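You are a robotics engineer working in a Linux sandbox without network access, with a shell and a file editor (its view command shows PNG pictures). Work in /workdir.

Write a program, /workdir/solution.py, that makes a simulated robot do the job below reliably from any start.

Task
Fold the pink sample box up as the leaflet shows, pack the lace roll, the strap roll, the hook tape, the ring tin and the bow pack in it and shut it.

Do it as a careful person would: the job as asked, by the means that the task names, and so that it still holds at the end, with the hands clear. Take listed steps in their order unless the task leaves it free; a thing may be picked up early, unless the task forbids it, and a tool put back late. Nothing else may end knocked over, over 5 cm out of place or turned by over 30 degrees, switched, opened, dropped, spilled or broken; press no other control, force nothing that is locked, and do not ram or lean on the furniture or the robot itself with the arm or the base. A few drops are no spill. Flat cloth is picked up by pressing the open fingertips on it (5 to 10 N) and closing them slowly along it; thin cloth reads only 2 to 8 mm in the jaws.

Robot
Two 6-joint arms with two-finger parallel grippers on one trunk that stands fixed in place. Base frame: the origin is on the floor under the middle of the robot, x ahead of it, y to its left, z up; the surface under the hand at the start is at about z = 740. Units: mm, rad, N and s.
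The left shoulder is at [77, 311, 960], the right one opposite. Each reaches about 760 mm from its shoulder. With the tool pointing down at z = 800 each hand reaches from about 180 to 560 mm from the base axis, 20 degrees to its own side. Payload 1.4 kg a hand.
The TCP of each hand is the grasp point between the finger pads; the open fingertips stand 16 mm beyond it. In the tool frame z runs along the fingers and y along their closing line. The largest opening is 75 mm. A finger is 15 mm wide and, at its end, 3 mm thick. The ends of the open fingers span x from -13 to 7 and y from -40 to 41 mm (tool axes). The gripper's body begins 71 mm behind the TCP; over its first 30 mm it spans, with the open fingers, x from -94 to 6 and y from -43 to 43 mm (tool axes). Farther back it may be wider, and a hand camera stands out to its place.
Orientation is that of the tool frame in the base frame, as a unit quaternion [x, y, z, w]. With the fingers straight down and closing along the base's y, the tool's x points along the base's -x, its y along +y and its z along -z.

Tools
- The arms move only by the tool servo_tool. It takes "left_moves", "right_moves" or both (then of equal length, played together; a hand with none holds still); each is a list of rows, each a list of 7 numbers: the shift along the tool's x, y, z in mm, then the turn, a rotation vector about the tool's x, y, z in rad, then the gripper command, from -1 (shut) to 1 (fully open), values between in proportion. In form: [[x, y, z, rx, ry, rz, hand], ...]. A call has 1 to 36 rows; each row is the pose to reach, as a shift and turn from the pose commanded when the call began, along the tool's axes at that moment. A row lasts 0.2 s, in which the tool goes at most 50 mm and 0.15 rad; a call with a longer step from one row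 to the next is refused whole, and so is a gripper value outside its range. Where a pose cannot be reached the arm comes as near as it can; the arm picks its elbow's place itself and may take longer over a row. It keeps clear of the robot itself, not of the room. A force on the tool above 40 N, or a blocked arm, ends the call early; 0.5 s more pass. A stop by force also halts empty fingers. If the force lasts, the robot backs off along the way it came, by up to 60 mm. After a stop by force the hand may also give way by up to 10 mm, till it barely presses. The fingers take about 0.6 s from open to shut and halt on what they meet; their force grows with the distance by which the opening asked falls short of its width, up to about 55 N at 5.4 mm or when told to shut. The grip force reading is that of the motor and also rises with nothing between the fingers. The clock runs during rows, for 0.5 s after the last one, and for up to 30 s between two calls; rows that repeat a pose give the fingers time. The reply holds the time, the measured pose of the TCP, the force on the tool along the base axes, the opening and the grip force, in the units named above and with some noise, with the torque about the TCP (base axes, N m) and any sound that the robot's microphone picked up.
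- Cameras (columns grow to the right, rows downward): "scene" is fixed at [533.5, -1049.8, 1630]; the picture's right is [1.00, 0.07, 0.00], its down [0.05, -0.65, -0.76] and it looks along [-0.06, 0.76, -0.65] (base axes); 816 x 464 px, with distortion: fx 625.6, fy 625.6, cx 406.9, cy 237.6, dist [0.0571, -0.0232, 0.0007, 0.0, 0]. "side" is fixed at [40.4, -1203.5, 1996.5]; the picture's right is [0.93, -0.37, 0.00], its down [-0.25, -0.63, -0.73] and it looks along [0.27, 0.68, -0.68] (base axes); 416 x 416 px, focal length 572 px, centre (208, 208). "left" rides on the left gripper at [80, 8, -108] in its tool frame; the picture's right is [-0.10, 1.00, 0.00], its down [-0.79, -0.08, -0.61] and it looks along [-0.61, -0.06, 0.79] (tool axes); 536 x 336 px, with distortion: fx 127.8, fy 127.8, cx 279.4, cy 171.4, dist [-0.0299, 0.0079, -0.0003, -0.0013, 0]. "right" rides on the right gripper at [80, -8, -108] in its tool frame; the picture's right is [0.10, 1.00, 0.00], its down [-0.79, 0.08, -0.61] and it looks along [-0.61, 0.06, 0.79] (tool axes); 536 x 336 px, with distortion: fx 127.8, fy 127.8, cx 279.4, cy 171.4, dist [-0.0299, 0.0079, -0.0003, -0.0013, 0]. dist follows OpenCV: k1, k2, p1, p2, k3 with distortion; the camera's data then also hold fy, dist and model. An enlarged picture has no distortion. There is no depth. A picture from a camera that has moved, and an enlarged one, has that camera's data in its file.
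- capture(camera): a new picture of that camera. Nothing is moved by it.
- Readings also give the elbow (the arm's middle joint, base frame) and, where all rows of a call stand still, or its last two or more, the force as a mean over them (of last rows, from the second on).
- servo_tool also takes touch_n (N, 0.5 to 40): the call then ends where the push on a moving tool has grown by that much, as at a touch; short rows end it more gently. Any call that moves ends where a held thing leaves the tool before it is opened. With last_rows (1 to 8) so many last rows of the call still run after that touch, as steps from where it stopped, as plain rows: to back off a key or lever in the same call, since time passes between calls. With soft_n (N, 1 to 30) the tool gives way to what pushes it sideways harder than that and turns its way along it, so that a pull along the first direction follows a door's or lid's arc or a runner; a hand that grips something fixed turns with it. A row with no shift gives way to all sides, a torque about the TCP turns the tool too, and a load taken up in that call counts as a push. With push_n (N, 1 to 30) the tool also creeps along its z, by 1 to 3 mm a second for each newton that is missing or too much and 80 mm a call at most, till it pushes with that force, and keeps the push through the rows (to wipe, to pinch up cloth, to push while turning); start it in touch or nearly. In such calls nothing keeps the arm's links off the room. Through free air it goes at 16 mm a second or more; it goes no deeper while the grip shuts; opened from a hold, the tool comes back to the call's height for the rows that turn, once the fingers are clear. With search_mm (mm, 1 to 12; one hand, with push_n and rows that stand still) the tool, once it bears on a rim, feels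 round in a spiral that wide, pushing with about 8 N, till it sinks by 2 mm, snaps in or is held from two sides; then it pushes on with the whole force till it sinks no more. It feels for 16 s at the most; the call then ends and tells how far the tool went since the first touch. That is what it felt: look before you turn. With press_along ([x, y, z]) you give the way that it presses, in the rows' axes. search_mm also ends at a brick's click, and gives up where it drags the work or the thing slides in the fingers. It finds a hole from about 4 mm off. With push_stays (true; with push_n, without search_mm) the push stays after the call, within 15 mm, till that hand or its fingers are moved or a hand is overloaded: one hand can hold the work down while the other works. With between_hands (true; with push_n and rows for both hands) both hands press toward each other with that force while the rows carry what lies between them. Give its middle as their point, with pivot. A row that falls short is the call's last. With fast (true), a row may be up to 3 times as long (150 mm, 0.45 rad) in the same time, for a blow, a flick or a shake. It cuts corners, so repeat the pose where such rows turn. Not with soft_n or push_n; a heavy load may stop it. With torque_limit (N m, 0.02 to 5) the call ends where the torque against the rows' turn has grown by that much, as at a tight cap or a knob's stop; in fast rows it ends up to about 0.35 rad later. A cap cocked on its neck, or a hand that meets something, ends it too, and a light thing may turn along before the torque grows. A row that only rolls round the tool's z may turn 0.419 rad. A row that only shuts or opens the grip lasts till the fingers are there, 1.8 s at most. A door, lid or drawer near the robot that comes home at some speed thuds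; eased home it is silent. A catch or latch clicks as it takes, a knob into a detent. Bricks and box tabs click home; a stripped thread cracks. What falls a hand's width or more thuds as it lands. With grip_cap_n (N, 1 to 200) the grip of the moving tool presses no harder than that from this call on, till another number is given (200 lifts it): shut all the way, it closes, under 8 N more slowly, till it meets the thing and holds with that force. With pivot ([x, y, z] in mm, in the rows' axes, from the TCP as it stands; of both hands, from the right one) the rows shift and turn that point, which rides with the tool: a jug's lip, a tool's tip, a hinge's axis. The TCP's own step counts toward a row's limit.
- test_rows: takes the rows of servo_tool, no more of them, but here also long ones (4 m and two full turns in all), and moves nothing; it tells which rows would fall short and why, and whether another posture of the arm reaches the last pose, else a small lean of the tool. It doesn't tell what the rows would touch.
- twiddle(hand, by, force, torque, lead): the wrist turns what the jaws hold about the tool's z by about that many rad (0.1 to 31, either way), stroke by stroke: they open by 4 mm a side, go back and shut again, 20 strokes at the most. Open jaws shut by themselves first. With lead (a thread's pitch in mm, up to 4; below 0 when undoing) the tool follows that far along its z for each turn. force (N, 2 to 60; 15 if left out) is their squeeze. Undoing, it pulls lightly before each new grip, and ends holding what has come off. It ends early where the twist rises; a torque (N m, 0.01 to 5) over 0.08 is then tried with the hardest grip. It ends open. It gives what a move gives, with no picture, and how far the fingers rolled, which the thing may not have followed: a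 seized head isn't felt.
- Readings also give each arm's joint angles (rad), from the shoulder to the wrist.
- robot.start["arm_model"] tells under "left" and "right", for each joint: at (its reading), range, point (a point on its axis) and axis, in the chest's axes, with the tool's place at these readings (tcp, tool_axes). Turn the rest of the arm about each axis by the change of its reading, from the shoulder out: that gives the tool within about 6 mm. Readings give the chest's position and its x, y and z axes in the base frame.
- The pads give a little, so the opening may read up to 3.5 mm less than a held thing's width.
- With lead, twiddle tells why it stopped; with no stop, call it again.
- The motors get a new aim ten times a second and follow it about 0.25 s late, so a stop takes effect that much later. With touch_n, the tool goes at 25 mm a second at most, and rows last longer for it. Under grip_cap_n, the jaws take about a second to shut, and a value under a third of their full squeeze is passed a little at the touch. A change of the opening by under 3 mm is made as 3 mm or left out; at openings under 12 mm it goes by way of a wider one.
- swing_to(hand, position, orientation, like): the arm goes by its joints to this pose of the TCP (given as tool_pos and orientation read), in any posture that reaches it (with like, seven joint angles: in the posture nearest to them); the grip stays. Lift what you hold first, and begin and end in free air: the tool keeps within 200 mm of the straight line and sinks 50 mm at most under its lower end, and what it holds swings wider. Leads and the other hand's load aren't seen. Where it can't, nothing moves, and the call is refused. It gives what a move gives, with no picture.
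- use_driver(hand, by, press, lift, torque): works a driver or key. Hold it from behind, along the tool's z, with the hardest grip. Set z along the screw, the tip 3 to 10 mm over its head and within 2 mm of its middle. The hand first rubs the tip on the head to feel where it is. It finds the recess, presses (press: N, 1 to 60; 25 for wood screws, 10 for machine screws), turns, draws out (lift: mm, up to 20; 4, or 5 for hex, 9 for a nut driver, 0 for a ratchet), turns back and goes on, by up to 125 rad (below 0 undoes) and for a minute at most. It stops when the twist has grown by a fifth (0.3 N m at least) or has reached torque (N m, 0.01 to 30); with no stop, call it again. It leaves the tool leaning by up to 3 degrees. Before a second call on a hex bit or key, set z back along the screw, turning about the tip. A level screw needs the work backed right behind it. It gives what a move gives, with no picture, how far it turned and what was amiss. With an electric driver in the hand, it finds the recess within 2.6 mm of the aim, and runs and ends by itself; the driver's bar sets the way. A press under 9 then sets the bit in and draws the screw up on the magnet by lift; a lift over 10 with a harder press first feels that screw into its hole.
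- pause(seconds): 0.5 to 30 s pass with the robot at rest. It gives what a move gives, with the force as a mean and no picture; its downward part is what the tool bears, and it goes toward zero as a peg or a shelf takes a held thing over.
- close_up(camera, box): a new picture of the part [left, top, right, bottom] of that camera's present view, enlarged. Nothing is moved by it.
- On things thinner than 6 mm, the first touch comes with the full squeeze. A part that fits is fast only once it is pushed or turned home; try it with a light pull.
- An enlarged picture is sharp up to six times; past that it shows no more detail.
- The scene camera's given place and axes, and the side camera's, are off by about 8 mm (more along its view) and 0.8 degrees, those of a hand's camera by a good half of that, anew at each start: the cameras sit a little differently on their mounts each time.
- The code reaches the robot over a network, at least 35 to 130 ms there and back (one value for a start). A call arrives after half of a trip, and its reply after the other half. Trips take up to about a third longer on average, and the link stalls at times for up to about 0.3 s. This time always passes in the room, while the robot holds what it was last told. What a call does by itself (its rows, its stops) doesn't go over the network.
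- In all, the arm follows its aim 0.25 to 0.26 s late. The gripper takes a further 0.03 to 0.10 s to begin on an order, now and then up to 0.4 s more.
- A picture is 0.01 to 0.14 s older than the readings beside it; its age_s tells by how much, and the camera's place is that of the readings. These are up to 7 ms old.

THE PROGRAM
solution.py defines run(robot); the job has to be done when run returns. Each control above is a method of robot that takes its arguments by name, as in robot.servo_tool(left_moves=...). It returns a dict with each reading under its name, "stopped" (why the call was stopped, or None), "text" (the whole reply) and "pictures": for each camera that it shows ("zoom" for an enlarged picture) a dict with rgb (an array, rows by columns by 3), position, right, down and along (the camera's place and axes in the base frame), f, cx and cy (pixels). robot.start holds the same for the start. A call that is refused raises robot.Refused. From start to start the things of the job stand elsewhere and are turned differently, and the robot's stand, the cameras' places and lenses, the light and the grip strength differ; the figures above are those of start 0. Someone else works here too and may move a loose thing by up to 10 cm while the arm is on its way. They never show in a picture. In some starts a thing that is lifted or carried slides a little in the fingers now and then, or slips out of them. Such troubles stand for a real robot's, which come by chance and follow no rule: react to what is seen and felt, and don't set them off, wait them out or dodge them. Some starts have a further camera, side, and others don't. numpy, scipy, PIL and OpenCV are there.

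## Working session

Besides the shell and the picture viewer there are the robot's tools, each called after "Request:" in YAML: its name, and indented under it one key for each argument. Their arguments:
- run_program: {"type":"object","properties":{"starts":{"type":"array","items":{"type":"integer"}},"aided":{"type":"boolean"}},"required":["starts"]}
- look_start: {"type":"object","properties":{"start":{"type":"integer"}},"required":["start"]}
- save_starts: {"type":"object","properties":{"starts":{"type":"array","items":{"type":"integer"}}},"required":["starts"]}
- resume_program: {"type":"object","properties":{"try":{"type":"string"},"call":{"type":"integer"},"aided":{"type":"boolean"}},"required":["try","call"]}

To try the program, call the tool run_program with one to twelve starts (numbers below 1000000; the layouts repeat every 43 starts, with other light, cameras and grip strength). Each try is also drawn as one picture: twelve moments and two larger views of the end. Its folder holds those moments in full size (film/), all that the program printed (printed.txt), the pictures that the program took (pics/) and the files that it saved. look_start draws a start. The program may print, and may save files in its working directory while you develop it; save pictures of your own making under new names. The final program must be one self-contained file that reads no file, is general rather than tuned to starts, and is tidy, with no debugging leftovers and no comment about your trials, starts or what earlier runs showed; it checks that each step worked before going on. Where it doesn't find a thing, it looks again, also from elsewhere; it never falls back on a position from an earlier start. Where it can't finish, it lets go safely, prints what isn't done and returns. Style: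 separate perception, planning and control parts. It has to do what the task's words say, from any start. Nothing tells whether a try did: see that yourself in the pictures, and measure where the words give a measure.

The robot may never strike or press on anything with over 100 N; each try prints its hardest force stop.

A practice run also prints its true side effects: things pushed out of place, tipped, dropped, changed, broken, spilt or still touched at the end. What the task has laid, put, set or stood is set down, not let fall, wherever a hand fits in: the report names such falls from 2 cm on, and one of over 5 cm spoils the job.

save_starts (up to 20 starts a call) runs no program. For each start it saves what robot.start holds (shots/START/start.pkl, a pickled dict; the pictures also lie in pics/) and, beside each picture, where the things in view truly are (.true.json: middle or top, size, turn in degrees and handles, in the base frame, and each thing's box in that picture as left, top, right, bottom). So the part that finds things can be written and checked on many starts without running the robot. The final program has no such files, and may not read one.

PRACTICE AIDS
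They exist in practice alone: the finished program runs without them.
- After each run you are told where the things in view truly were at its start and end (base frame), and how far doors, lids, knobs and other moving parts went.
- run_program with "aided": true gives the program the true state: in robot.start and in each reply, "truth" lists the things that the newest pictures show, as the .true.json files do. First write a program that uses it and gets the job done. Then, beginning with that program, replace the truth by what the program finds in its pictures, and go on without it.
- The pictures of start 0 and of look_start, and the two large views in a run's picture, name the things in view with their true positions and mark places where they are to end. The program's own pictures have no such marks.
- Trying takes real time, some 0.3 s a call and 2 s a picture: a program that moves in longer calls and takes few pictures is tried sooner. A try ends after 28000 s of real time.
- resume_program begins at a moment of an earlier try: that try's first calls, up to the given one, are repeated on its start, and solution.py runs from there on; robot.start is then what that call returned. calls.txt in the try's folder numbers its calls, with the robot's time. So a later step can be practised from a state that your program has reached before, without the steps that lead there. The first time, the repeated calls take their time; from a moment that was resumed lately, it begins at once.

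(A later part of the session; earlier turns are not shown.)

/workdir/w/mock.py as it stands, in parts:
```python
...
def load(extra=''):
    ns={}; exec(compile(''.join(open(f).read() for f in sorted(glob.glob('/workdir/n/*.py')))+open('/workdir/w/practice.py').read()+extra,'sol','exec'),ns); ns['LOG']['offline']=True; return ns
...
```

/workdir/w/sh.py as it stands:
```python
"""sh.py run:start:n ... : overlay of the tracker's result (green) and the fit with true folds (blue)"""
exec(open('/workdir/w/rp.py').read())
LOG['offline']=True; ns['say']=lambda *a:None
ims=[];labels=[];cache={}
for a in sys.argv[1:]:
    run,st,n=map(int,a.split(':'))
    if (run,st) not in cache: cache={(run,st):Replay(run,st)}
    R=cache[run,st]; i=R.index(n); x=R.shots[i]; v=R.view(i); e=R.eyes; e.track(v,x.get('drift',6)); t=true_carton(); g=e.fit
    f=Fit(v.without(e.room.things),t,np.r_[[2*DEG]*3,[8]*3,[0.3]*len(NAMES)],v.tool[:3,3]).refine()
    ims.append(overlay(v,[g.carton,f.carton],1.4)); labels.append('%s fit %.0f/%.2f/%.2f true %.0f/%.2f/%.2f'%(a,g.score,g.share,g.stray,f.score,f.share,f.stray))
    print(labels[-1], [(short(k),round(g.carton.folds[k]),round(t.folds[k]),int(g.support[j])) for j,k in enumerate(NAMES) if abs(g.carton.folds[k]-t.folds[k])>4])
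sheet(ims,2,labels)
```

```bash
cd /workdir; for s in 7 2; do python3 w/lg.py 078 $s 200 | grep -v "things" | cut -c1-260 | tail -22; done
```

```text
##### 078_start7
. {ls=82}. {ls=87 lfe=-7 lbe=-6}
233 >> fold_ear Roll(l left front ear 1 L0 first=0) Hold(r L0 (-40, 240) T60 t0) cost 0.. {lfe=82 lbe=-9}
255 >> fold_ear Roll(r left back ear 1 L-8 first=0) Hold(l L12 (-40, -150) T30 t0) cost 1.2.. {lbe=89}
278 best_place from cost 10: (array([430., 80.]), 180) [] 26s
278 >> draw Clasp(l left side 1 L-10 A0) cost 0..
292 >> draw Clasp(l right side -1 L0 A0) cost 0.2..
303 >> fold_ear Roll(l right front ear -1 L0 first=0) Hold(r L0 (-40, 160) T0 t0) cost 0.. {rfe=83}
326 >> fold_ear Roll(r right back ear -1 L0 first=20) Hold(l L0 (-40, -150) T0 t0) cost 0.7..
335 NOTE ['stopped in row 1 (right hand): the held thing left the tool; the commanded pose is now the measured one']
335 TROUBLE a move fell short: stopped in row 1 (right hand): the held thing left the tool; the commanded pose i
335 333 r tip [ 90. 105. 69.] aim [ 90. 105. 69.] F [-0. -1. 1.] ask 40 w 39.6/0
335 334 r tip [103. 107. 34.] aim [ 90. 105. 24.] F [3. 3. 6.] ask 40 w 39.6/2
335 335 r tip [ 95. 104. 28.] aim [ 95. 104. 28.] F [3. 2. 5.] ask 0 w 0/14 {rs=71 rfe=80}.
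353 NOTE ['left hand out of reach, approached as far as the arm can: row 8 (row 8: joint 4 at its end (1 is at the shoulder); short by 13 mm and 0.017 rad)']
353 FAILED folding in the right back ear Trouble('a move fell short: out of reach')
282 282 r tip [ 86. -116. 22.] aim [ 86. -116. 24.] F [-3. 1. -0.] ask 0 w 0/34....
304 >> fold_ear Roll(r right front ear 1 L-16 first=20) Hold(l L0 (40, 160) T210 t0) cost 0.9..
319 TROUBLE the fingers have missed the card
319 317 r tip [ 86. -116. 68.] aim [ 86. -116. 69.] F [ 0. -0. -0.] ask 40 w 39.8/0
319 318 r tip [ 86. -116. 24.] aim [ 86. -116. 24.] F [-2. 1. 1.] ask 40 w 39.8/0
319 319 r tip [ 84. -116. 21.] aim [ 86. -116. 24.] F [-0. 0. -0.] ask 0 w 0/39... {lbe=-6}
341 >> fold_ear Roll(r right front ear 1 L-16 first=20) Hold(l L0 (40, 160) T210 t0) cost 0.9..
354 TROUBLE the fingers have missed the card
354 352 r tip [ 84. -115. 65.] aim [ 86. -116. 69.] F [-5. 1. -0.] ask 40 w 39.8/0
354 353 r tip [ 84. -115. 19.] aim [ 86. -116. 24.] F [-3. 0. 0.] ask 40 w 39.8/0
354 354 r tip [ 83. -114. 17.] aim [ 86. -116. 24.] F [-2. 1. -0.] ask 0 w 0/44....
376 >> fold_ear Roll(r right front ear 1 L-16 first=20) Hold(l L0 (40, 160) T210 t0) cost 0.9..
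387 TROUBLE the fingers have missed the card
387 385 r tip [ 86. -116. 69.] aim [ 86. -116. 69.] F [-6. 2. 0.] ask 40 w 39.8/0
387 386 r tip [ 87. -116. 23.] aim [ 86. -116. 24.] F [-2. 1. 0.] ask 40 w 39.8/0
387 387 r tip [ 85. -115. 18.] aim [ 86. -116. 24.] F [-0. 0. -0.] ask 0 w 0/38....
409 >> fold_ear Roll(r right front ear 1 L-16 first=20) Hold(l L0 (40, 160) T210 t0) cost 0.8..
420 TROUBLE the fingers have missed the card
420 418 r tip [ 85. -116. 69.] aim [ 86. -116. 69.] F [-2. 0. -1.] ask 40 w 40/0
420 419 r tip [ 88. -115. 29.] aim [ 86. -116. 24.] F [-1. 1. 0.] ask 40 w 40/0
420 420 r tip [ 84. -114. 22.] aim [ 86. -116. 24.] F [-2. 1. -0.] ask 0 w 0/37....
442 FAILED folding in the right front ear Trouble('it does not stay as it should')
```

```bash
cd /workdir; cat w/q3.py | head -30; OMP_NUM_THREADS=1 python3 w/q3.py 78 6 120 240 | cut -c1-220; python3 w/lg.py 078 6 120 240 | grep -v things | cut -c1-420
```

```text
"""q3.py run start from to: the hand's true pose (by a free fit of the true carton) against the believed one"""
exec(open('/workdir/w/rp.py').read())
LOG['offline']=True; ns['say']=lambda *a:None
run,st,lo,hi=map(int,sys.argv[1:5]); R=Replay(run,st)
for i,x in enumerate(R.shots):
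    if 'drift' not in x or not lo<=x['n']<=hi: continue
    v=R.view(i); t=true_carton(); e=R.eyes
    f=Fit(v.without(e.room.things),t,np.r_[[3*DEG]*3,[15]*3,[0.3]*len(NAMES)],v.tool[:3,3]).refine()
    M=t.place@inverse(f.carton.place); T=M@v.tool
    ax=v.arm.kin.chain(v.q)[2]; r=rotvec(M[:3,:3])/DEG
    print(x['n'],x['side'][0],'q',np.round(v.q,2).tolist(),'g',np.round(v.arm.kin.gravity(v.q)[1:5],2).tolist(),'rot',r.round(1),'j456',np.linalg.solve(ax[3:].T,r).round(1),'tip',(apply(T,TIP)-apply(v.tool,TIP)).round(1),'%.2f/%d'%(f.share,f.support.sum()),'sd',np.sqrt(np.diag(f.covariance)[:3])/DEG)
131 r q [0.97, 0.51, 1.52, 1.05, 1.96, 1.74] g [9.37, 5.17, 0.22, -0.17] rot [-0.2 -0.4  0.1] j456 [-0.1  0.5 -0.1] tip [-0.4 -2.4 -0.8] 1.00/238 sd [0.2 0.2 0.1]
133 r q [0.87, 1.01, 0.87, 1.21, 1.35, -0.08] g [12.52, 5.29, 0.23, 0.1] rot [-0.2 -0.5  0.3] j456 [-0.1  0.5 -0.3] tip [-2.3 -1.7 -0.5] 0.96/146 sd [0.4 0.4 0.1]
148 r q [0.97, 0.51, 1.52, 1.05, 1.96, 1.74] g [9.35, 5.17, 0.22, -0.17] rot [-0.2 -0.4 -0. ] j456 [-0.   0.4 -0. ] tip [-0.1 -1.8 -0.7] 0.99/236 sd [0.2 0.2 0.1]
150 r q [0.52, 1.16, 0.58, 1.25, 1.49, -0.42] g [13.24, 5.4, 0.34, 0.04] rot [-1.5  1.3  0.1] j456 [ 1.9  0.6 -0.1] tip [-14.   -6.7  -6.7] 0.93/122 sd [0.7 0.4 0.2]
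164 r q [0.53, 1.21, 0.61, 1.1, 1.5, -0.42] g [13.5, 5.49, 0.42, 0.03] rot [-1.5  1.4  0.1] j456 [ 2.   0.5 -0.2] tip [-14.4  -6.6  -7.9] 0.93/108 sd [0.5 0.3 0.2]
174 r q [0.53, 1.21, 0.62, 1.1, 1.5, -0.41] g [13.48, 5.48, 0.41, 0.03] rot [-1.8  2.   0.2] j456 [ 2.6  0.4 -0.3] tip [-15.9  -7.7  -9.6] 0.90/94 sd [0.5 0.3 0.1]
183 r q [0.52, 1.24, 0.53, 1.14, 1.51, -0.41] g [13.59, 5.51, 0.44, 0.03] rot [-0.4 -0.5 -0.7] j456 [-0.2  0.7  0.6] tip [-10.   -6.4   1.8] 0.93/119 sd [0.5 0.3 0.2]
193 r q [0.51, 1.23, 0.6, 1.12, 1.48, -0.42] g [13.5, 5.46, 0.39, 0.04] rot [-1.7  2.4 -0.7] j456 [2.9 0.4 0.6] tip [-19.2 -10.8 -10.9] 0.93/92 sd [0.6 0.4 0.1]
203 r q [0.52, 1.26, 0.52, 1.14, 1.51, -0.41] g [13.62, 5.5, 0.43, 0.03] rot [-2.   4.5  0.3] j456 [ 4.9 -0.5 -0.2] tip [-25.8 -13.5 -23.9] 0.97/87 sd [0.6 0.6 0.2]
204 r q [0.52, 1.26, 0.52, 1.14, 1.51, -0.41] g [13.62, 5.5, 0.43, 0.03] rot [-1.   2.3  0.3] j456 [ 2.5 -0.4 -0.3] tip [-18.3  -8.9 -12.2] 1.01/111 sd [0.5 0.4 0.2]
215 r q [0.53, 1.22, 0.59, 1.11, 1.51, -0.41] g [13.53, 5.49, 0.42, 0.03] rot [-1.3  3.2  0. ] j456 [ 3.4 -0.5  0.1] tip [-19.6  -9.7 -17.3] 1.00/104 sd [0.6 0.7 0.2]
226 r q [0.55, 1.21, 0.61, 1.11, 1.52, -0.38] g [13.49, 5.48, 0.41, 0.02] rot [-0.9  2.4 -0.1] j456 [ 2.5 -0.5  0.2] tip [-15.6  -8.8 -12.2] 0.99/103 sd [0.6 0.6 0.2]
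231 r q [0.44, 0.98, 0.5, 1.27, 1.27, -0.38] g [12.53, 5.41, 0.61, 0.13] rot [ 0.1 -0.3 -0.1] j456 [-0.3  0.1  0.1] tip [-10.2  -3.8  -3.5] 0.99/143 sd [0.5 0.4 0.3]
233 r q [0.55, 1.14, 0.61, 1.23, 1.49, -0.38] g [13.17, 5.42, 0.36, 0.04] rot [-0.2 -0.2 -0.1] j456 [-0.   0.3  0.1] tip [-6.4 -2.8  0.6] 1.00/131 sd [0.7 0.4 0.1]
##### 078_start6
 {rs=84 rfe=-4 rbe=-4}. {rs=89 rfe=-9 rbe=-9}
148 >> raise_panel (r left side -1 L-6 A56) 55 128 cost 1.4 {rs=86 E15,9,0.1} {rs=83 ls=13 E15,7,-0.1 !ls:+13} d3s16p128 63.5/13 37.1/0 =0; {ls=20 E18,8,-0.2 !rs:-6,ls:+20} d2s16p128 62.3/11 25.9/0 =0; {ls=4 E8,6,0.7} d2s18p128 skidded 53.1/4 =0; {rs=80 ls=13 E18,12,0.9 !rs:-6 q0.69/72/0.01} d4s16p128 65.0/12 46.8/0 =17; {BAD ls=19 E33,16,-1.8 !rs:-6 q0.49/51/0.03} { E21,10,-0.4 !rs:-8,ls:-6} d2s18p128 59.4/10 40.3/1
231 >> raise_panel (r left side -1 L-6 A56) 55 128 cost 1.2 {lbe=3 E6,3,0.0}
```

```bash
cd /workdir; OMP_NUM_THREADS=1 python3 w/sh.py 78:6:150 78:6:215 78:6:233 78:6:133 | cut -c1-200
```

```text
78:6:150 fit 34/0.88/0.00 true 72/0.93/0.01 []
78:6:215 fit 23/0.71/0.01 true 61/0.99/0.00 [('rs', 76, 86, 7)]
78:6:233 fit 83/1.00/0.00 true 85/1.00/0.00 []
78:6:133 fit 96/0.97/0.00 true 92/0.96/0.00 []
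```

View /workdir/w/m.png

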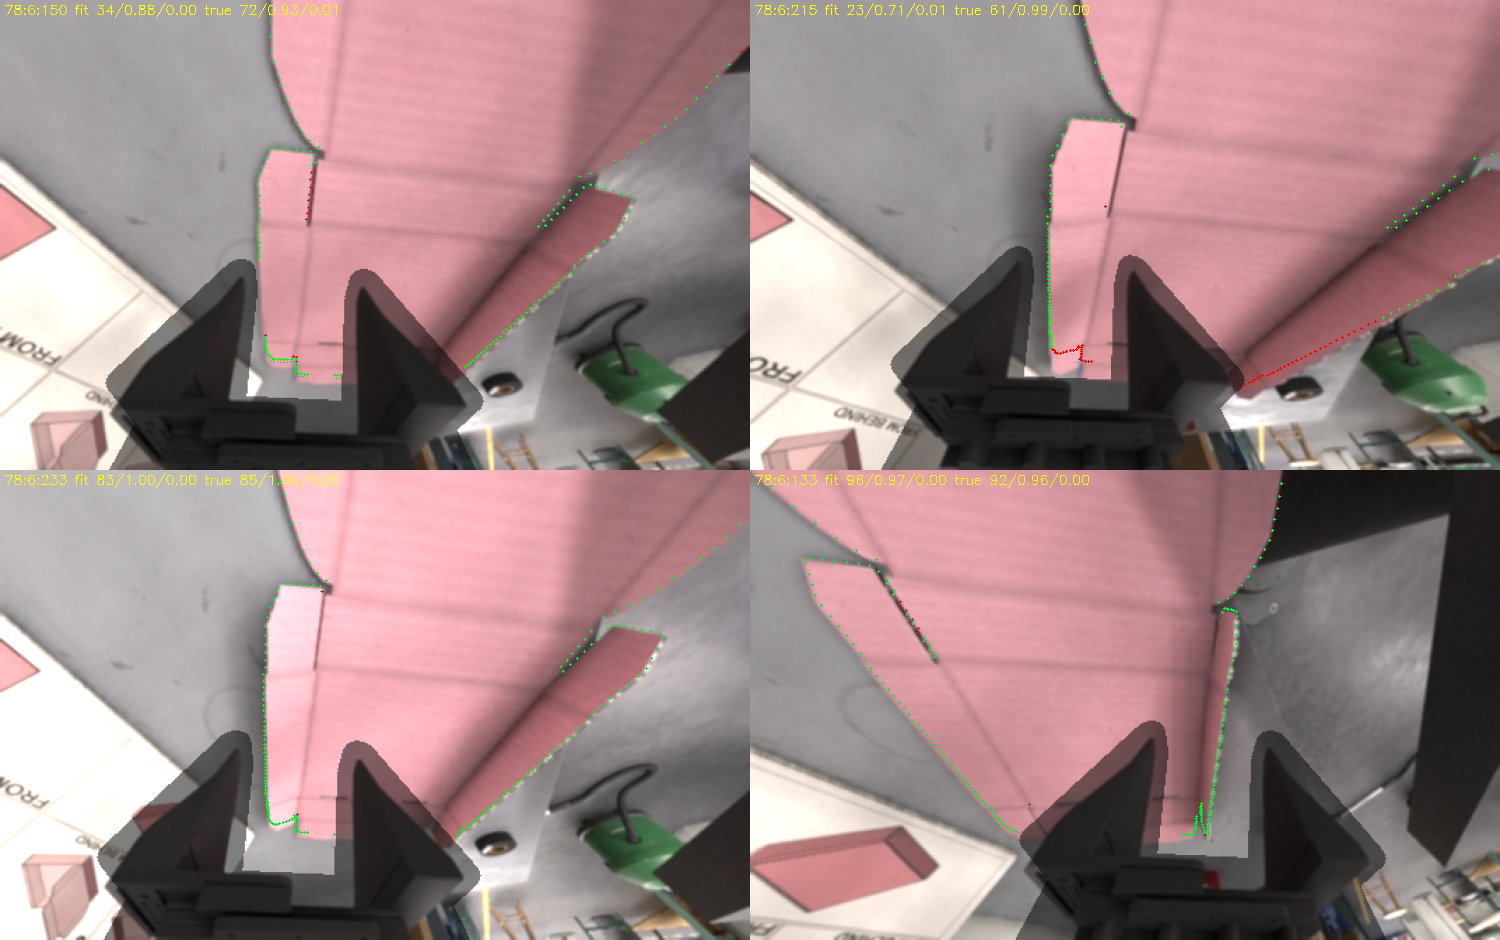

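```bash
cd /workdir; sed -n 21,82p n/c_see.py; python3 - <<'E'
import pickle,numpy as np
np.set_printoptions(precision=1,suppress=True)
for st in (6,4,3):
    s=pickle.load(open('/workdir/runs/078_start%d/log.pkl'%st,'rb'))
    out=[]
    for sh in s['shots']:
        a=sh['state']['arms'][sh['side']=='right']; p=sh['picture']; T=a['reading']
        m=T[:3,:3].T@(np.array(p['position'])-T[:3,3]); out.append((sh['n'],sh['side'],m,p.get('age_s')))
    for side in('left','right'):
        ms=np.array([o[2] for o in out if o[1]==side]); med=np.median(ms,0)
        print(st,side,med,[(o[0],round(float(np.linalg.norm(o[2]-med)),1),o[3]) for o in out if o[1]==side and np.linalg.norm(o[2]-med)>0.6])
print(p.keys())
E
grep -n "" runs/078_start6/calls.txt | sed -n '148,152p;200,205p'
```

```text
class Camera:
    """A hand's camera, for one of its pictures and at the arm's readings of that time."""

    def __init__(self, picture, arm):
        self.arm, self.q, self.shape = arm, arm.q, picture["rgb"].shape[:2]
        self.f, self.centre = picture["f"], np.array([picture["cx"], picture["cy"]])
        axes = Rotation.from_matrix(np.stack([picture[key] for key in ("right", "down", "along")], 1)).as_matrix()
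        self.seat = inverse(arm.reading) @ pose(axes, picture["position"])
        self.put(arm.pose_at(arm.q))

    def put(self, tool):
        self.tool, self.camera = tool, tool @ self.seat @ self.arm.eye
        return self

    def project(self, points):
        """Pixels and depths."""
        local = apply(inverse(self.camera), points)
        return self.f * local[..., :2] / np.maximum(local[..., 2:], 1) + self.centre, local[..., 2]

    def rays(self, pixels):
        flat = (pixels - self.centre) / self.f
        return np.concatenate([flat, np.ones_like(flat[..., :1])], -1) @ self.camera[:3, :3].T

    def in_clear_field(self, points):
        """Which points show in the part of the picture that the gripper leaves free."""
        pixels, depths = self.project(points)
        aside, down = np.moveaxis((pixels - self.centre) / self.f, -1, 0)
        return (depths > 40) & (np.abs(aside) < 1.7) & (down > -1.25) & (down < np.where(np.abs(aside) > 0.75, 0.5, -0.05))

    def box_around(self, points):
        """The part of the picture that holds these points, to be enlarged."""
        size = np.array(self.shape[::-1])
        pixels = np.clip(self.project(points)[0], 0, size * [1, 0.75])
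        middle, half = (pixels.max(0) + pixels.min(0)) / 2, (pixels.max(0) - pixels.min(0)) / 2 + 25
        half = size * np.clip(np.max(half / size), 0.22, 0.42)
        middle = np.clip(middle, half, size - half)
        return [int(v) for v in (*(middle - half), *(middle + half))]


class View(Camera):
    """An undistorted picture, with the parts that the robot itself covers masked out."""

    def __init__(self, picture, arm, room):
        super().__init__(picture, arm)
        self.table = room.near_edge - 100, room.leaflet_foot        # in x: where nothing but the box is pink
        self.rgb = cv2.GaussianBlur(picture["rgb"].astype(np.float32), (0, 0), 0.7)
        self.free = np.ones(self.shape, np.uint8)
        for part in gripper_parts(arm.width):
            self.cover(apply(self.tool, part), 0.045 * self.f)
        self.renew()

    def renew(self):
        """Take the arm's present calibration and its camera's colour cast into account."""
        self.put(self.arm.pose_at(self.q))
        logs = np.log(self.rgb + 6)
        self.chroma = logs[..., ::2] - logs[..., 1:2] - self.arm.cast.astype(np.float32)
        self.brightness = logs.mean(2)
        red, blue = np.moveaxis(self.chroma, 2, 0)
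        foreign = np.maximum(np.abs(blue - 0.04) - 0.17, red - 0.75)
        self.pink = np.clip((red - 0.04) / 0.26, 0, 1) * np.clip(1 - foreign / 0.1, 0, 1)
        return self

6 left [  80.8    9.5 -108.3] [(22, 3.0, 0.114), (24, 1.5, 0.104), (26, 1.5, 0.122), (28, 1.7, 0.095), (30, 3.9, 0.111), (32, 2.8, 0.104), (36, 2.3, 0.109), (38, 3.6, 0.098), (40, 2.9, 0.112), (43, 3.2, 0.102), (70, 2.0, 0.109), (81, 1.8, 0.114), (90, 2.0, 0.104), (101, 2.1, 0.112), (109, 1.8, 0.12), (113, 1.3, 0.1), (305, 2.2, 0.109), (319, 1.6, 0.116), (326, 3.8, 0.108), (343, 2.4, 0.12), (350, 3.6, 0.104), (366, 1.4, 0.105), (385, 1.9, 0.093), (400, 1.5, 0.108), (417, 2.2, 0.1), (449, 1.0, 0.119), (471, 0.8, 0.121), (479, 1.1, 0.095), (516, 3.2, 0.122), (522, 0.7, 0.107), (523, 0.7, 0.117), (524, 0.7, 0.094), (531, 3.0, 0.117), (540, 2.2, 0.102), (560, 0.7, 0.104), (569, 1.3, 0.103), (584, 2.0, 0.118), (593, 1.8, 0.104), (601, 1.1, 0.118), (613, 0.8, 0.095), (621, 1.0, 0.091), (636, 2.0, 0.112), (647, 2.7, 0.122), (670, 2.8, 0.107), (681, 2.6, 0.12), (714, 2.3, 0.108), (725, 2.5, 0.118), (733, 0.9, 0.09), (745, 1.1, 0.114), (753, 1.0, 0.113)]
6 right [  79.5   -6.9 -108.2] [(46, 0.8, 0.097), (50, 1.9, 0.105), (52, 0.7, 0.096), (54, 1.1, 0.096), (57, 1.0, 0.106), (59, 2.1, 0.11), (61, 2.0, 0.091), (63, 2.0, 0.118), (65, 0.8, 0.1), (67, 1.7, 0.12), (116, 0.7, 0.098), (131, 0.9, 0.115), (133, 1.0, 0.106), (148, 0.9, 0.109), (150, 1.2, 0.114), (164, 1.3, 0.097), (174, 1.0, 0.096), (183, 0.7, 0.094), (193, 2.6, 0.121), (203, 1.6, 0.096), (204, 2.8, 0.112), (215, 0.8, 0.111), (226, 1.2, 0.101), (231, 1.0, 0.097), (233, 0.6, 0.112), (248, 0.9, 0.095), (259, 0.9, 0.094), (263, 1.7, 0.116), (265, 1.1, 0.093), (281, 0.6, 0.097), (284, 0.7, 0.104), (299, 0.9, 0.116), (301, 1.2, 0.099), (322, 1.3, 0.124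), (346, 1.6, 0.12), (381, 2.0, 0.105), (403, 1.1, 0.095), (414, 0.9, 0.094), (421, 1.4, 0.111), (435, 1.8, 0.12), (474, 1.7, 0.092), (519, 0.9, 0.101), (543, 1.1, 0.12), (572, 0.6, 0.114), (596, 0.8, 0.112), (658, 0.7, 0.099), (684, 1.6, 0.098), (702, 0.7, 0.112), (756, 0.6, 0.107)]
4 left [  80.9    6.2 -108. ] [(13, 0.8, 0.051), (14, 0.8, 0.038), (15, 0.7, 0.055), (23, 3.0, 0.051), (25, 0.9, 0.053), (29, 1.4, 0.056), (31, 3.3, 0.045), (33, 1.6, 0.024), (35, 2.0, 0.046), (37, 2.3, 0.052), (39, 3.7, 0.05), (41, 2.1, 0.038), (43, 4.1, 0.036), (45, 2.7, 0.034), (73, 3.0, 0.041), (82, 3.0, 0.041), (93, 2.0, 0.042), (104, 3.1, 0.053), (113, 3.1, 0.025), (117, 1.0, 0.045), (119, 3.4, 0.027), (134, 0.7, 0.038), (136, 3.4, 0.037), (154, 3.1, 0.04), (169, 0.9, 0.034), (171, 2.8, 0.053), (187, 1.6, 0.03), (193, 0.7, 0.044), (194, 0.6, 0.041), (195, 0.6, 0.027), (261, 3.3, 0.025), (269, 2.0, 0.031), (350, 3.1, 0.035), (365, 1.5, 0.057), (367, 4.0, 0.047), (376, 2.5, 0.028), (384, 2.4, 0.043), (401, 2.7, 0.045), (470, 0.8, 0.036), (478, 0.6, 0.035), (500, 0.8, 0.043), (504, 1.1, 0.032), (506, 3.3, 0.045), (517, 2.6, 0.026), (525, 0.8, 0.035), (536, 0.6, 0.027), (549, 1.2, 0.053), (558, 1.9, 0.042), (560, 0.7, 0.045), (571, 1.5, 0.03), (794, 2.1, 0.036), (813, 2.0, 0.03), (831, 0.8, 0.031), (853, 1.8, 0.036), (861, 1.3, 0.041), (869, 1.3, 0.054), (872, 2.8, 0.053), (881, 3.0, 0.056), (889, 2.5, 0.049), (892, 2.6, 0.027), (900, 3.1, 0.053), (907, 3.1, 0.034), (956, 3.6, 0.025), (964, 1.3, 0.044), (970, 1.2, 0.027), (972, 3.5, 0.052), (980, 3.2, 0.031), (982, 1.0, 0.043), (1003, 1.7, 0.05), (1004, 1.7, 0.053)]
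4 right [  80.5   -8.  -108.6] [(48, 0.8, 0.022), (50, 1.7, 0.043), (52, 1.0, 0.053), (56, 0.9, 0.033), (58, 1.3, 0.031), (60, 1.7, 0.051), (66, 0.7, 0.042), (68, 0.9, 0.038), (70, 1.7, 0.03), (190, 0.6, 0.051), (203, 1.3, 0.022), (222, 1.7, 0.044), (237, 1.8, 0.022), (241, 1.5, 0.048), (257, 1.8, 0.038), (272, 1.0, 0.022), (284, 0.9, 0.051), (295, 0.7, 0.023), (306, 0.9, 0.038), (310, 1.4, 0.05), (312, 0.8, 0.024), (325, 1.2, 0.051), (327, 1.1, 0.038), (343, 0.9, 0.029), (345, 1.2, 0.053), (379, 0.7, 0.051), (405, 1.0, 0.046), (421, 1.3, 0.045), (429, 1.4, 0.032), (520, 1.2, 0.036), (574, 0.8, 0.028), (586, 0.8, 0.023), (596, 1.2, 0.022), (607, 1.1, 0.05), (611, 0.6, 0.026), (613, 0.6, 0.046), (631, 1.0, 0.042), (647, 1.9, 0.024), (649, 0.9, 0.029), (667, 0.6, 0.047), (683, 1.0, 0.037), (685, 1.2, 0.039), (700, 0.7, 0.054), (702, 0.7, 0.053), (713, 1.2, 0.046), (722, 0.6, 0.044), (726, 1.2, 0.023), (728, 1.0, 0.027), (744, 1.1, 0.024), (746, 1.1, 0.041), (758, 0.8, 0.042), (768, 1.2, 0.024), (778, 0.9, 0.044), (787, 1.0, 0.023), (791, 0.6, 0.041), (798, 1.0, 0.023), (810, 0.8, 0.032), (835, 0.9, 0.025), (849, 0.7, 0.039), (911, 2.2, 0.037), (921, 0.8, 0.04), (930, 0.6, 0.053), (934, 2.0, 0.041), (951, 0.9, 0.034)]
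3 left [  77.9    6.9 -107.7] [(13, 0.6, 0.085), (14, 0.6, 0.082), (15, 0.6, 0.079), (22, 3.0, 0.103), (24, 1.5, 0.086), (26, 3.8, 0.102), (28, 2.4, 0.084), (30, 1.2, 0.091), (32, 2.2, 0.097), (34, 2.5, 0.09), (36, 1.1, 0.079), (38, 1.4, 0.079), (40, 3.8, 0.08), (42, 3.8, 0.09), (70, 2.8, 0.094), (80, 2.8, 0.101), (91, 2.3, 0.098), (100, 2.8, 0.105), (104, 1.1, 0.084), (106, 2.6, 0.109), (120, 1.4, 0.093), (122, 3.1, 0.085), (137, 1.2, 0.079), (140, 3.5, 0.087), (155, 2.8, 0.079), (159, 2.7, 0.099), (173, 2.2, 0.099), (176, 2.6, 0.092), (187, 1.7, 0.096), (189, 2.4, 0.1), (198, 2.6, 0.08), (209, 2.3, 0.089), (220, 2.6, 0.101), (231, 2.3, 0.108), (235, 0.8, 0.098), (237, 2.3, 0.102), (252, 1.0, 0.092), (254, 2.1, 0.096), (269, 1.1, 0.097), (278, 2.5, 0.093), (295, 1.0, 0.101), (297, 1.1, 0.08), (339, 2.4, 0.08), (348, 3.4, 0.101), (355, 2.9, 0.079), (370, 1.4, 0.108), (372, 1.8, 0.085), (394, 1.0, 0.084), (413, 0.7, 0.088), (424, 0.6, 0.106), (428, 1.2, 0.084), (469, 0.6, 0.103), (490, 3.4, 0.104), (492, 3.5, 0.082), (501, 3.3, 0.109), (542, 0.8, 0.093), (551, 1.1, 0.092), (600, 1.3, 0.087), (649, 1.1, 0.078), (684, 3.1, 0.097), (704, 0.7, 0.104), (730, 1.2, 0.09), (754, 1.4, 0.08), (864, 1.4, 0.101), (872, 1.2, 0.081), (883, 1.5, 0.078), (894, 1.8, 0.094), (898, 1.5, 0.089), (900, 0.9, 0.101), (935, 0.8, 0.08), (936, 0.8, 0.107), (943, 1.0, 0.084), (944, 1.0, 0.108), (983, 2.7, 0.105), (991, 3.4, 0.1), (997, 3.5, 0.09), (1000, 2.2, 0.083), (1009, 1.8, 0.08), (1016, 1.9, 0.092), (1059, 2.9, 0.081), (1068, 2.8, 0.083), (1075, 2.4, 0.103), (1077, 1.8, 0.08), (1087, 3.0, 0.088), (1136, 1.5, 0.11), (1138, 0.8, 0.084), (1180, 1.4, 0.107), (1182, 0.7, 0.101), (1229, 3.9, 0.099), (1230, 3.9, 0.087), (1237, 3.1, 0.081), (1253, 3.1, 0.081), (1262, 3.2, 0.088), (1308, 2.1, 0.109),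 (1355, 1.5, 0.101), (1357, 0.6, 0.094), (1373, 0.8, 0.108), (1405, 1.5, 0.087)]
3 right [  79.    -8.6 -108.4] [(17, 0.8, 0.089), (18, 0.8, 0.096), (19, 0.8, 0.093), (45, 2.1, 0.089), (47, 0.9, 0.085), (49, 1.7, 0.096), (51, 1.9, 0.107), (55, 1.8, 0.089), (57, 1.4, 0.101), (59, 1.2, 0.101), (61, 1.3, 0.096), (65, 1.4, 0.105), (67, 2.2, 0.101), (302, 1.3, 0.087), (336, 1.9, 0.088), (376, 1.4, 0.097), (391, 0.7, 0.104), (432, 1.5, 0.11), (447, 1.9, 0.105), (450, 1.1, 0.087), (504, 1.2, 0.086), (554, 1.0, 0.09), (603, 1.3, 0.083), (652, 1.5, 0.105), (699, 1.1, 0.098), (740, 0.7, 0.096), (757, 1.3, 0.109), (768, 1.6, 0.11), (779, 1.2, 0.105), (783, 0.8, 0.109), (786, 0.8, 0.078), (805, 1.0, 0.102), (807, 1.0, 0.086), (818, 0.9, 0.1), (829, 0.9, 0.078), (840, 1.8, 0.099), (844, 0.6, 0.102), (846, 1.0, 0.102), (861, 0.6, 0.082), (905, 0.9, 0.104), (917, 0.9, 0.079), (925, 0.7, 0.099), (947, 0.7, 0.09), (948, 0.7, 0.102), (961, 1.3, 0.086), (971, 2.4, 0.087), (979, 0.6, 0.096), (1020, 0.8, 0.078), (1029, 2.8, 0.084), (1036, 1.2, 0.078), (1039, 1.6, 0.085), (1053, 0.8, 0.106), (1096, 0.7, 0.098), (1187, 0.6, 0.103), (1241, 1.2, 0.095), (1248, 0.7, 0.105), (1269, 0.6, 0.099), (1364, 0.8, 0.089)]
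dict_keys(['position', 'right', 'down', 'along', 'f', 'cx', 'cy', 'age_s', 'rgb'])
148:148 292.2 s close_up
149:149 296.7 s servo_tool
150:150 296.8 s close_up
151:151 298.2 s servo_tool
152:152 299.5 s servo_tool
200:200 379.2 s servo_tool
201:201 380.6 s servo_tool
202:202 383.9 s servo_tool
203:203 384.0 s close_up
204:204 384.5 s close_up
205:205 385.9 s servo_tool
```

```bash
cd /workdir; wc -l n/*; ls w | head -100; ls runs | tail -12
```

```text
   121 n/a_geom.py
   276 n/b_model.py
   663 n/c_see.py
   195 n/d_control.py
   412 n/e_moves.py
   305 n/e_plan.py
   412 n/f_skills.py
   279 n/g_job.py
  2663 total
a.png
base.py
blank.png
build.sh
cal0.pkl
cam.py
cam0.py
col.py
draw.py
e1.py
e10.py
e11.py
e12.py
e2.py
e3.py
e4.py
e5.py
e6.py
e7.py
e75.py
e76.py
e77.py
e78.py
e79.py
e8.py
e80.py
e81.py
e9.py
ed.py
fit0.py
from_lock.py
hist.py
last.sh
leaf.png
lg.py
m.png
m2.png
maps.py
maps2.py
mk.py
mock.py
mock16.txt
mock8.txt
mocks
mocks.sh
mont.py
n_78
n_before78
n_before_job
o1.py
o1.txt
o2.py
o2.txt
o3.py
o4.py
o5.py
o6.py
ov.py
practice.py
prim.py
q1.py
q2.py
q3.py
ref.npy
rooms.json
rp.py
sh.py
snap.py
sol_058.py
src_054
t1.py
t2.py
t3.py
t4.py
t5.py
t6.py
t7.py
t8.py
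t9.py
tc.py
tk.py
tks.sh
tks_out.txt
v.py
verbose.py
x1.py
x2.py
x3.py
y1.py
y2.py
z1.py
z2.py
z3.py
z4.py
z5.py
z6.py
075_start8
076_start8
077_start8
078_start0
078_start1
078_start2
078_start3
078_start4
078_start5
078_start6
078_start7
079_start6
```

```bash
cd /workdir; cat n/d_control.py
```

```text
# ---------------------------------------------------------------------------
# Control: soft arms brought to true poses, with set forces
# ---------------------------------------------------------------------------

SMALL_TURNS = Rotation.from_rotvec(sorted(itertools.product(np.linspace(-0.3, 0.3, 17), repeat=3), key=np.linalg.norm)[:2500]).as_matrix()


class Aim:
    """A true tool pose; the force that the point `tip` is to exert there; the opening to ask for."""

    def __init__(self, tool, width=None, force=None, tip=TIP):
        self.tool, self.width, self.tip = tool, width, np.asarray(tip, float)
        self.force = np.zeros(3) if force is None else force


def aim_tip(axes, point, width=None, force=None, tip=TIP):
    return Aim(pose(axes, point - axes @ tip), width, force, tip)


def shifted_aim(aim, shift):
    return Aim(shifted(aim.tool, shift), aim.width, None, aim.tip)


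class Arm:
    def __init__(self, side, start):
        self.side, self.sign = side, 1 if side == "left" else -1
        self.kin = Kinematics(start, side)
        self.mount, self.offsets, self.flex = np.eye(4), np.zeros(6), LINK_FLEX.copy()
        self.eye, self.cast = np.eye(4), np.zeros(2)        # its camera's misplacement and colour cast
        self.bias = np.zeros(6)
        self.read(start)
        self.resync()
        self.opening, self.adrift = min(75.0, self.width), False

    def read(self, reply):
        key = self.side + "_"
        if key + "tool_pos" in reply:
            self.reading = pose(Rotation.from_quat(reply[key + "orientation"]).as_matrix(), reply[key + "tool_pos"])
            self.q = self.kin.solve(self.reading)[0]
            self.force = np.array(reply.get(key + "mean force", reply[key + "ft_force"]))
            self.width, self.squeeze = reply[key + "width"], reply[key + "finger_force"]

    def resync(self):
        """Take the measured pose for the commanded one, as the robot does (to within some mm) at a stop."""
        self.commanded, self.wanted, self.passed = self.reading.copy(), self.q.copy(), self.q.copy()
        self.load, self.play = np.zeros(6), np.zeros(6)
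        self.aim = Aim(self.true())

    def pose_at(self, q, load=0):
        """Where the tool truly is at these joint readings."""
        return self.mount @ self.kin.forward(q + self.offsets + self.flex * (self.kin.gravity(q) - load))

    def true(self):
        return self.pose_at(self.q, self.load)

    def joints(self, tool):
        """The joint readings at which the tool truly has this pose, and their margin."""
        q, margin = self.kin.solve(inverse(self.mount) @ tool)
        q = q - self.offsets
        q = q - self.flex * self.kin.gravity(q)
        return q, np.minimum(margin, self.kin.margin(q))

    def nearest(self, aim):
        """The joints for an aim. At the end of the arm's reach the tool is turned about its tip, as little as will do."""
        q, margin = self.joints(aim.tool)
        if margin > 0.015:
            return q
        tools = np.tile(aim.tool, (len(SMALL_TURNS), 1, 1))
        tools[:, :3, :3] = SMALL_TURNS @ aim.tool[:3, :3]
        tools[:, :3, 3] = apply(aim.tool, aim.tip) - tools[:, :3, :3] @ aim.tip
        q, margin = self.joints(tools)
        if margin.max() <= 0.015:
            raise Trouble("the %s arm does not reach so far" % self.side)
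        return q[np.argmax(margin > 0.015)]

    def pushing(self, q, tip, force):
        """The joints to command so that the tip exerts a force at these joints, and the torques of that force."""
        T, points, axes = self.kin.chain(q)
        torques = np.sum(np.cross(axes, carry(T, tip)[..., None, :] - points) * force[..., None, :], -1) / 1000
        return q + torques * (1 / STIFFNESS + self.flex), torques

    def row(self, q, opening):
        """The row for these joints, led through the backlash, and the pose that it commands."""
        self.play = np.clip(self.play + 2 * (q - self.passed), -BACKLASH, BACKLASH)
        self.passed = q
        T = self.kin.forward(q + self.play)
        step = inverse(self.commanded) @ T
        return [*map(float, step[:3, 3]), *map(float, rotvec(step[:3, :3])), float(np.clip(opening / 37.5 - 1, -1, 1))], T


class Rig:
    """Both arms of the robot."""

    def __init__(self, robot):
        self.robot = robot
        self.arms = Arm("left", robot.start), Arm("right", robot.start)
        self.clicks = 0

    def other(self, arm):
        return self.arms[arm is self.arms[0]]

    def call(self, name, **arguments):
        reply = getattr(self.robot, name)(**arguments)
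        for arm in self.arms:
            arm.read(reply)
        self.clicks += sum(line.count("click") for line in reply["text"].splitlines() if line.startswith("heard"))
        return reply

    def move(self, paths, step=30, turn=0.12, hold=0, swing=False, **options):
        """Lead arms through aims, straight or (swing) by their joints."""
        step, turn = min(step, 38), min(turn, 0.125)
        tracks = {arm: [(arm.wanted, arm.opening)] for arm in paths}
        for aims in zip(*paths.values()):
            legs = {}
            for arm, aim in zip(paths, aims):
                start, opening = tracks[arm][-1]
                end = start
                if aim.tool is not None:
                    arm.goal = arm.nearest(aim)
                    end, arm.load = arm.pushing(arm.goal, aim.tip, aim.force)
                    end, arm.aim = arm.kin.within(end + arm.bias, 0.008), aim
                legs[arm] = start, end, opening if aim.width is None else aim.width
            count = max(self.rows_needed(arm, *legs[arm][:2], step, turn, swing) for arm in paths)
            for arm, (start, end, opening) in legs.items():
                tracks[arm] += [(q, opening) for q in self.leg(arm, start, end, count, swing)]
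        tracks = {arm: track[1:] + track[-1:] * hold for arm, track in tracks.items()}
        for first in range(0, len(next(iter(tracks.values()))), 36):
            rows = {arm: [arm.row(*point) for point in track[first:first + 36]] for arm, track in tracks.items()}
            reply = self.call("servo_tool", **{arm.side + "_moves": [r[0] for r in rows[arm]] for arm in paths}, **options)
            for arm in paths:
                arm.commanded = rows[arm][-1][1]
                arm.wanted, arm.opening = tracks[arm][first + len(rows[arm]) - 1]
            if reply["stopped"] or "out of reach" in reply["text"]:
                reason = reply["stopped"] or "out of reach"
                for arm in paths:
                    arm.adrift = True
                    if reply["stopped"]:
                        arm.resync()
                raise (Slip if "left the tool" in reason else Trouble)("a move fell short: " + reason)

    @staticmethod
    def leg(arm, start, end, count, swing):
        shares = np.arange(1, count) / count
        if swing:
            return [start + t * (end - start) for t in shares] + [end]
        A, B = arm.kin.forward(start), arm.kin.forward(end)
        return [arm.kin.solve(between(A, B, t))[0] for t in shares] + [end]

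    def rows_needed(self, arm, start, end, step, turn, swing):
        probes = 6 if swing else 1
        poses = [arm.kin.forward(q) for q in [start] + self.leg(arm, start, end, probes, swing)]
        strides = [inverse(A) @ B for A, B in zip(poses, poses[1:])]
        need = max(max(length(D[:3, 3]) / step, length(rotvec(D[:3, :3])) / turn) for D in strides)
        return max(1, int(np.ceil(need * probes)))

    def anchor(self, arm):
        """In free air, after a move that fell short: have the robot and the arm's model agree on the commanded pose again."""
        if arm.adrift:
            arm.adrift, target = False, arm.reading.copy()
            try:
                self.call("swing_to", hand=arm.side, position=target[:3, 3].tolist(), like=np.insert(arm.q, 2, 0).tolist(),
                          orientation=Rotation.from_matrix(target[:3, :3]).as_quat().tolist())
            except self.robot.Refused:
                target = arm.reading.copy()
            arm.resync()
            arm.commanded = target

    def settle(self, arm, tolerance=0.8):
        """In free air, or against something that yields: trim the command until the tool rests on its aim."""
        for _ in range(3):
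            miss = inverse(arm.aim.tool) @ arm.true()
            if length(miss[:3, 3]) + 50 * length(rotvec(miss[:3, :3])) < tolerance:
                return
            arm.bias = np.clip(arm.bias + 0.7 * (arm.goal - arm.q), -0.04, 0.04)
            self.move({arm: [Aim(arm.aim.tool, None, arm.aim.force, arm.aim.tip)]}, hold=2)

    def knead(self, arm, aims, **options):
        """A move in which the card may come off a finger, which the robot takes for a loss and stops at."""
        for _ in range(3):
            with contextlib.suppress(Slip):
                return self.move({arm: aims}, **options)
            aims = aims[-1:]

    def grip(self, arm, width, hold=0, **options):
        self.move({arm: [Aim(None, width)]}, hold=hold, **options)

    def shift(self, arm, vector, **options):
        """Take the force off the tool, then move it without turning."""
        shares = (0, 1) if arm.aim.force.any() else (1,)
        self.move({arm: [Aim(shifted(arm.aim.tool, share * vector), tip=arm.aim.tip) for share in shares]}, **options)

    def wait(self, seconds):
        self.call("pause", seconds=seconds)
```

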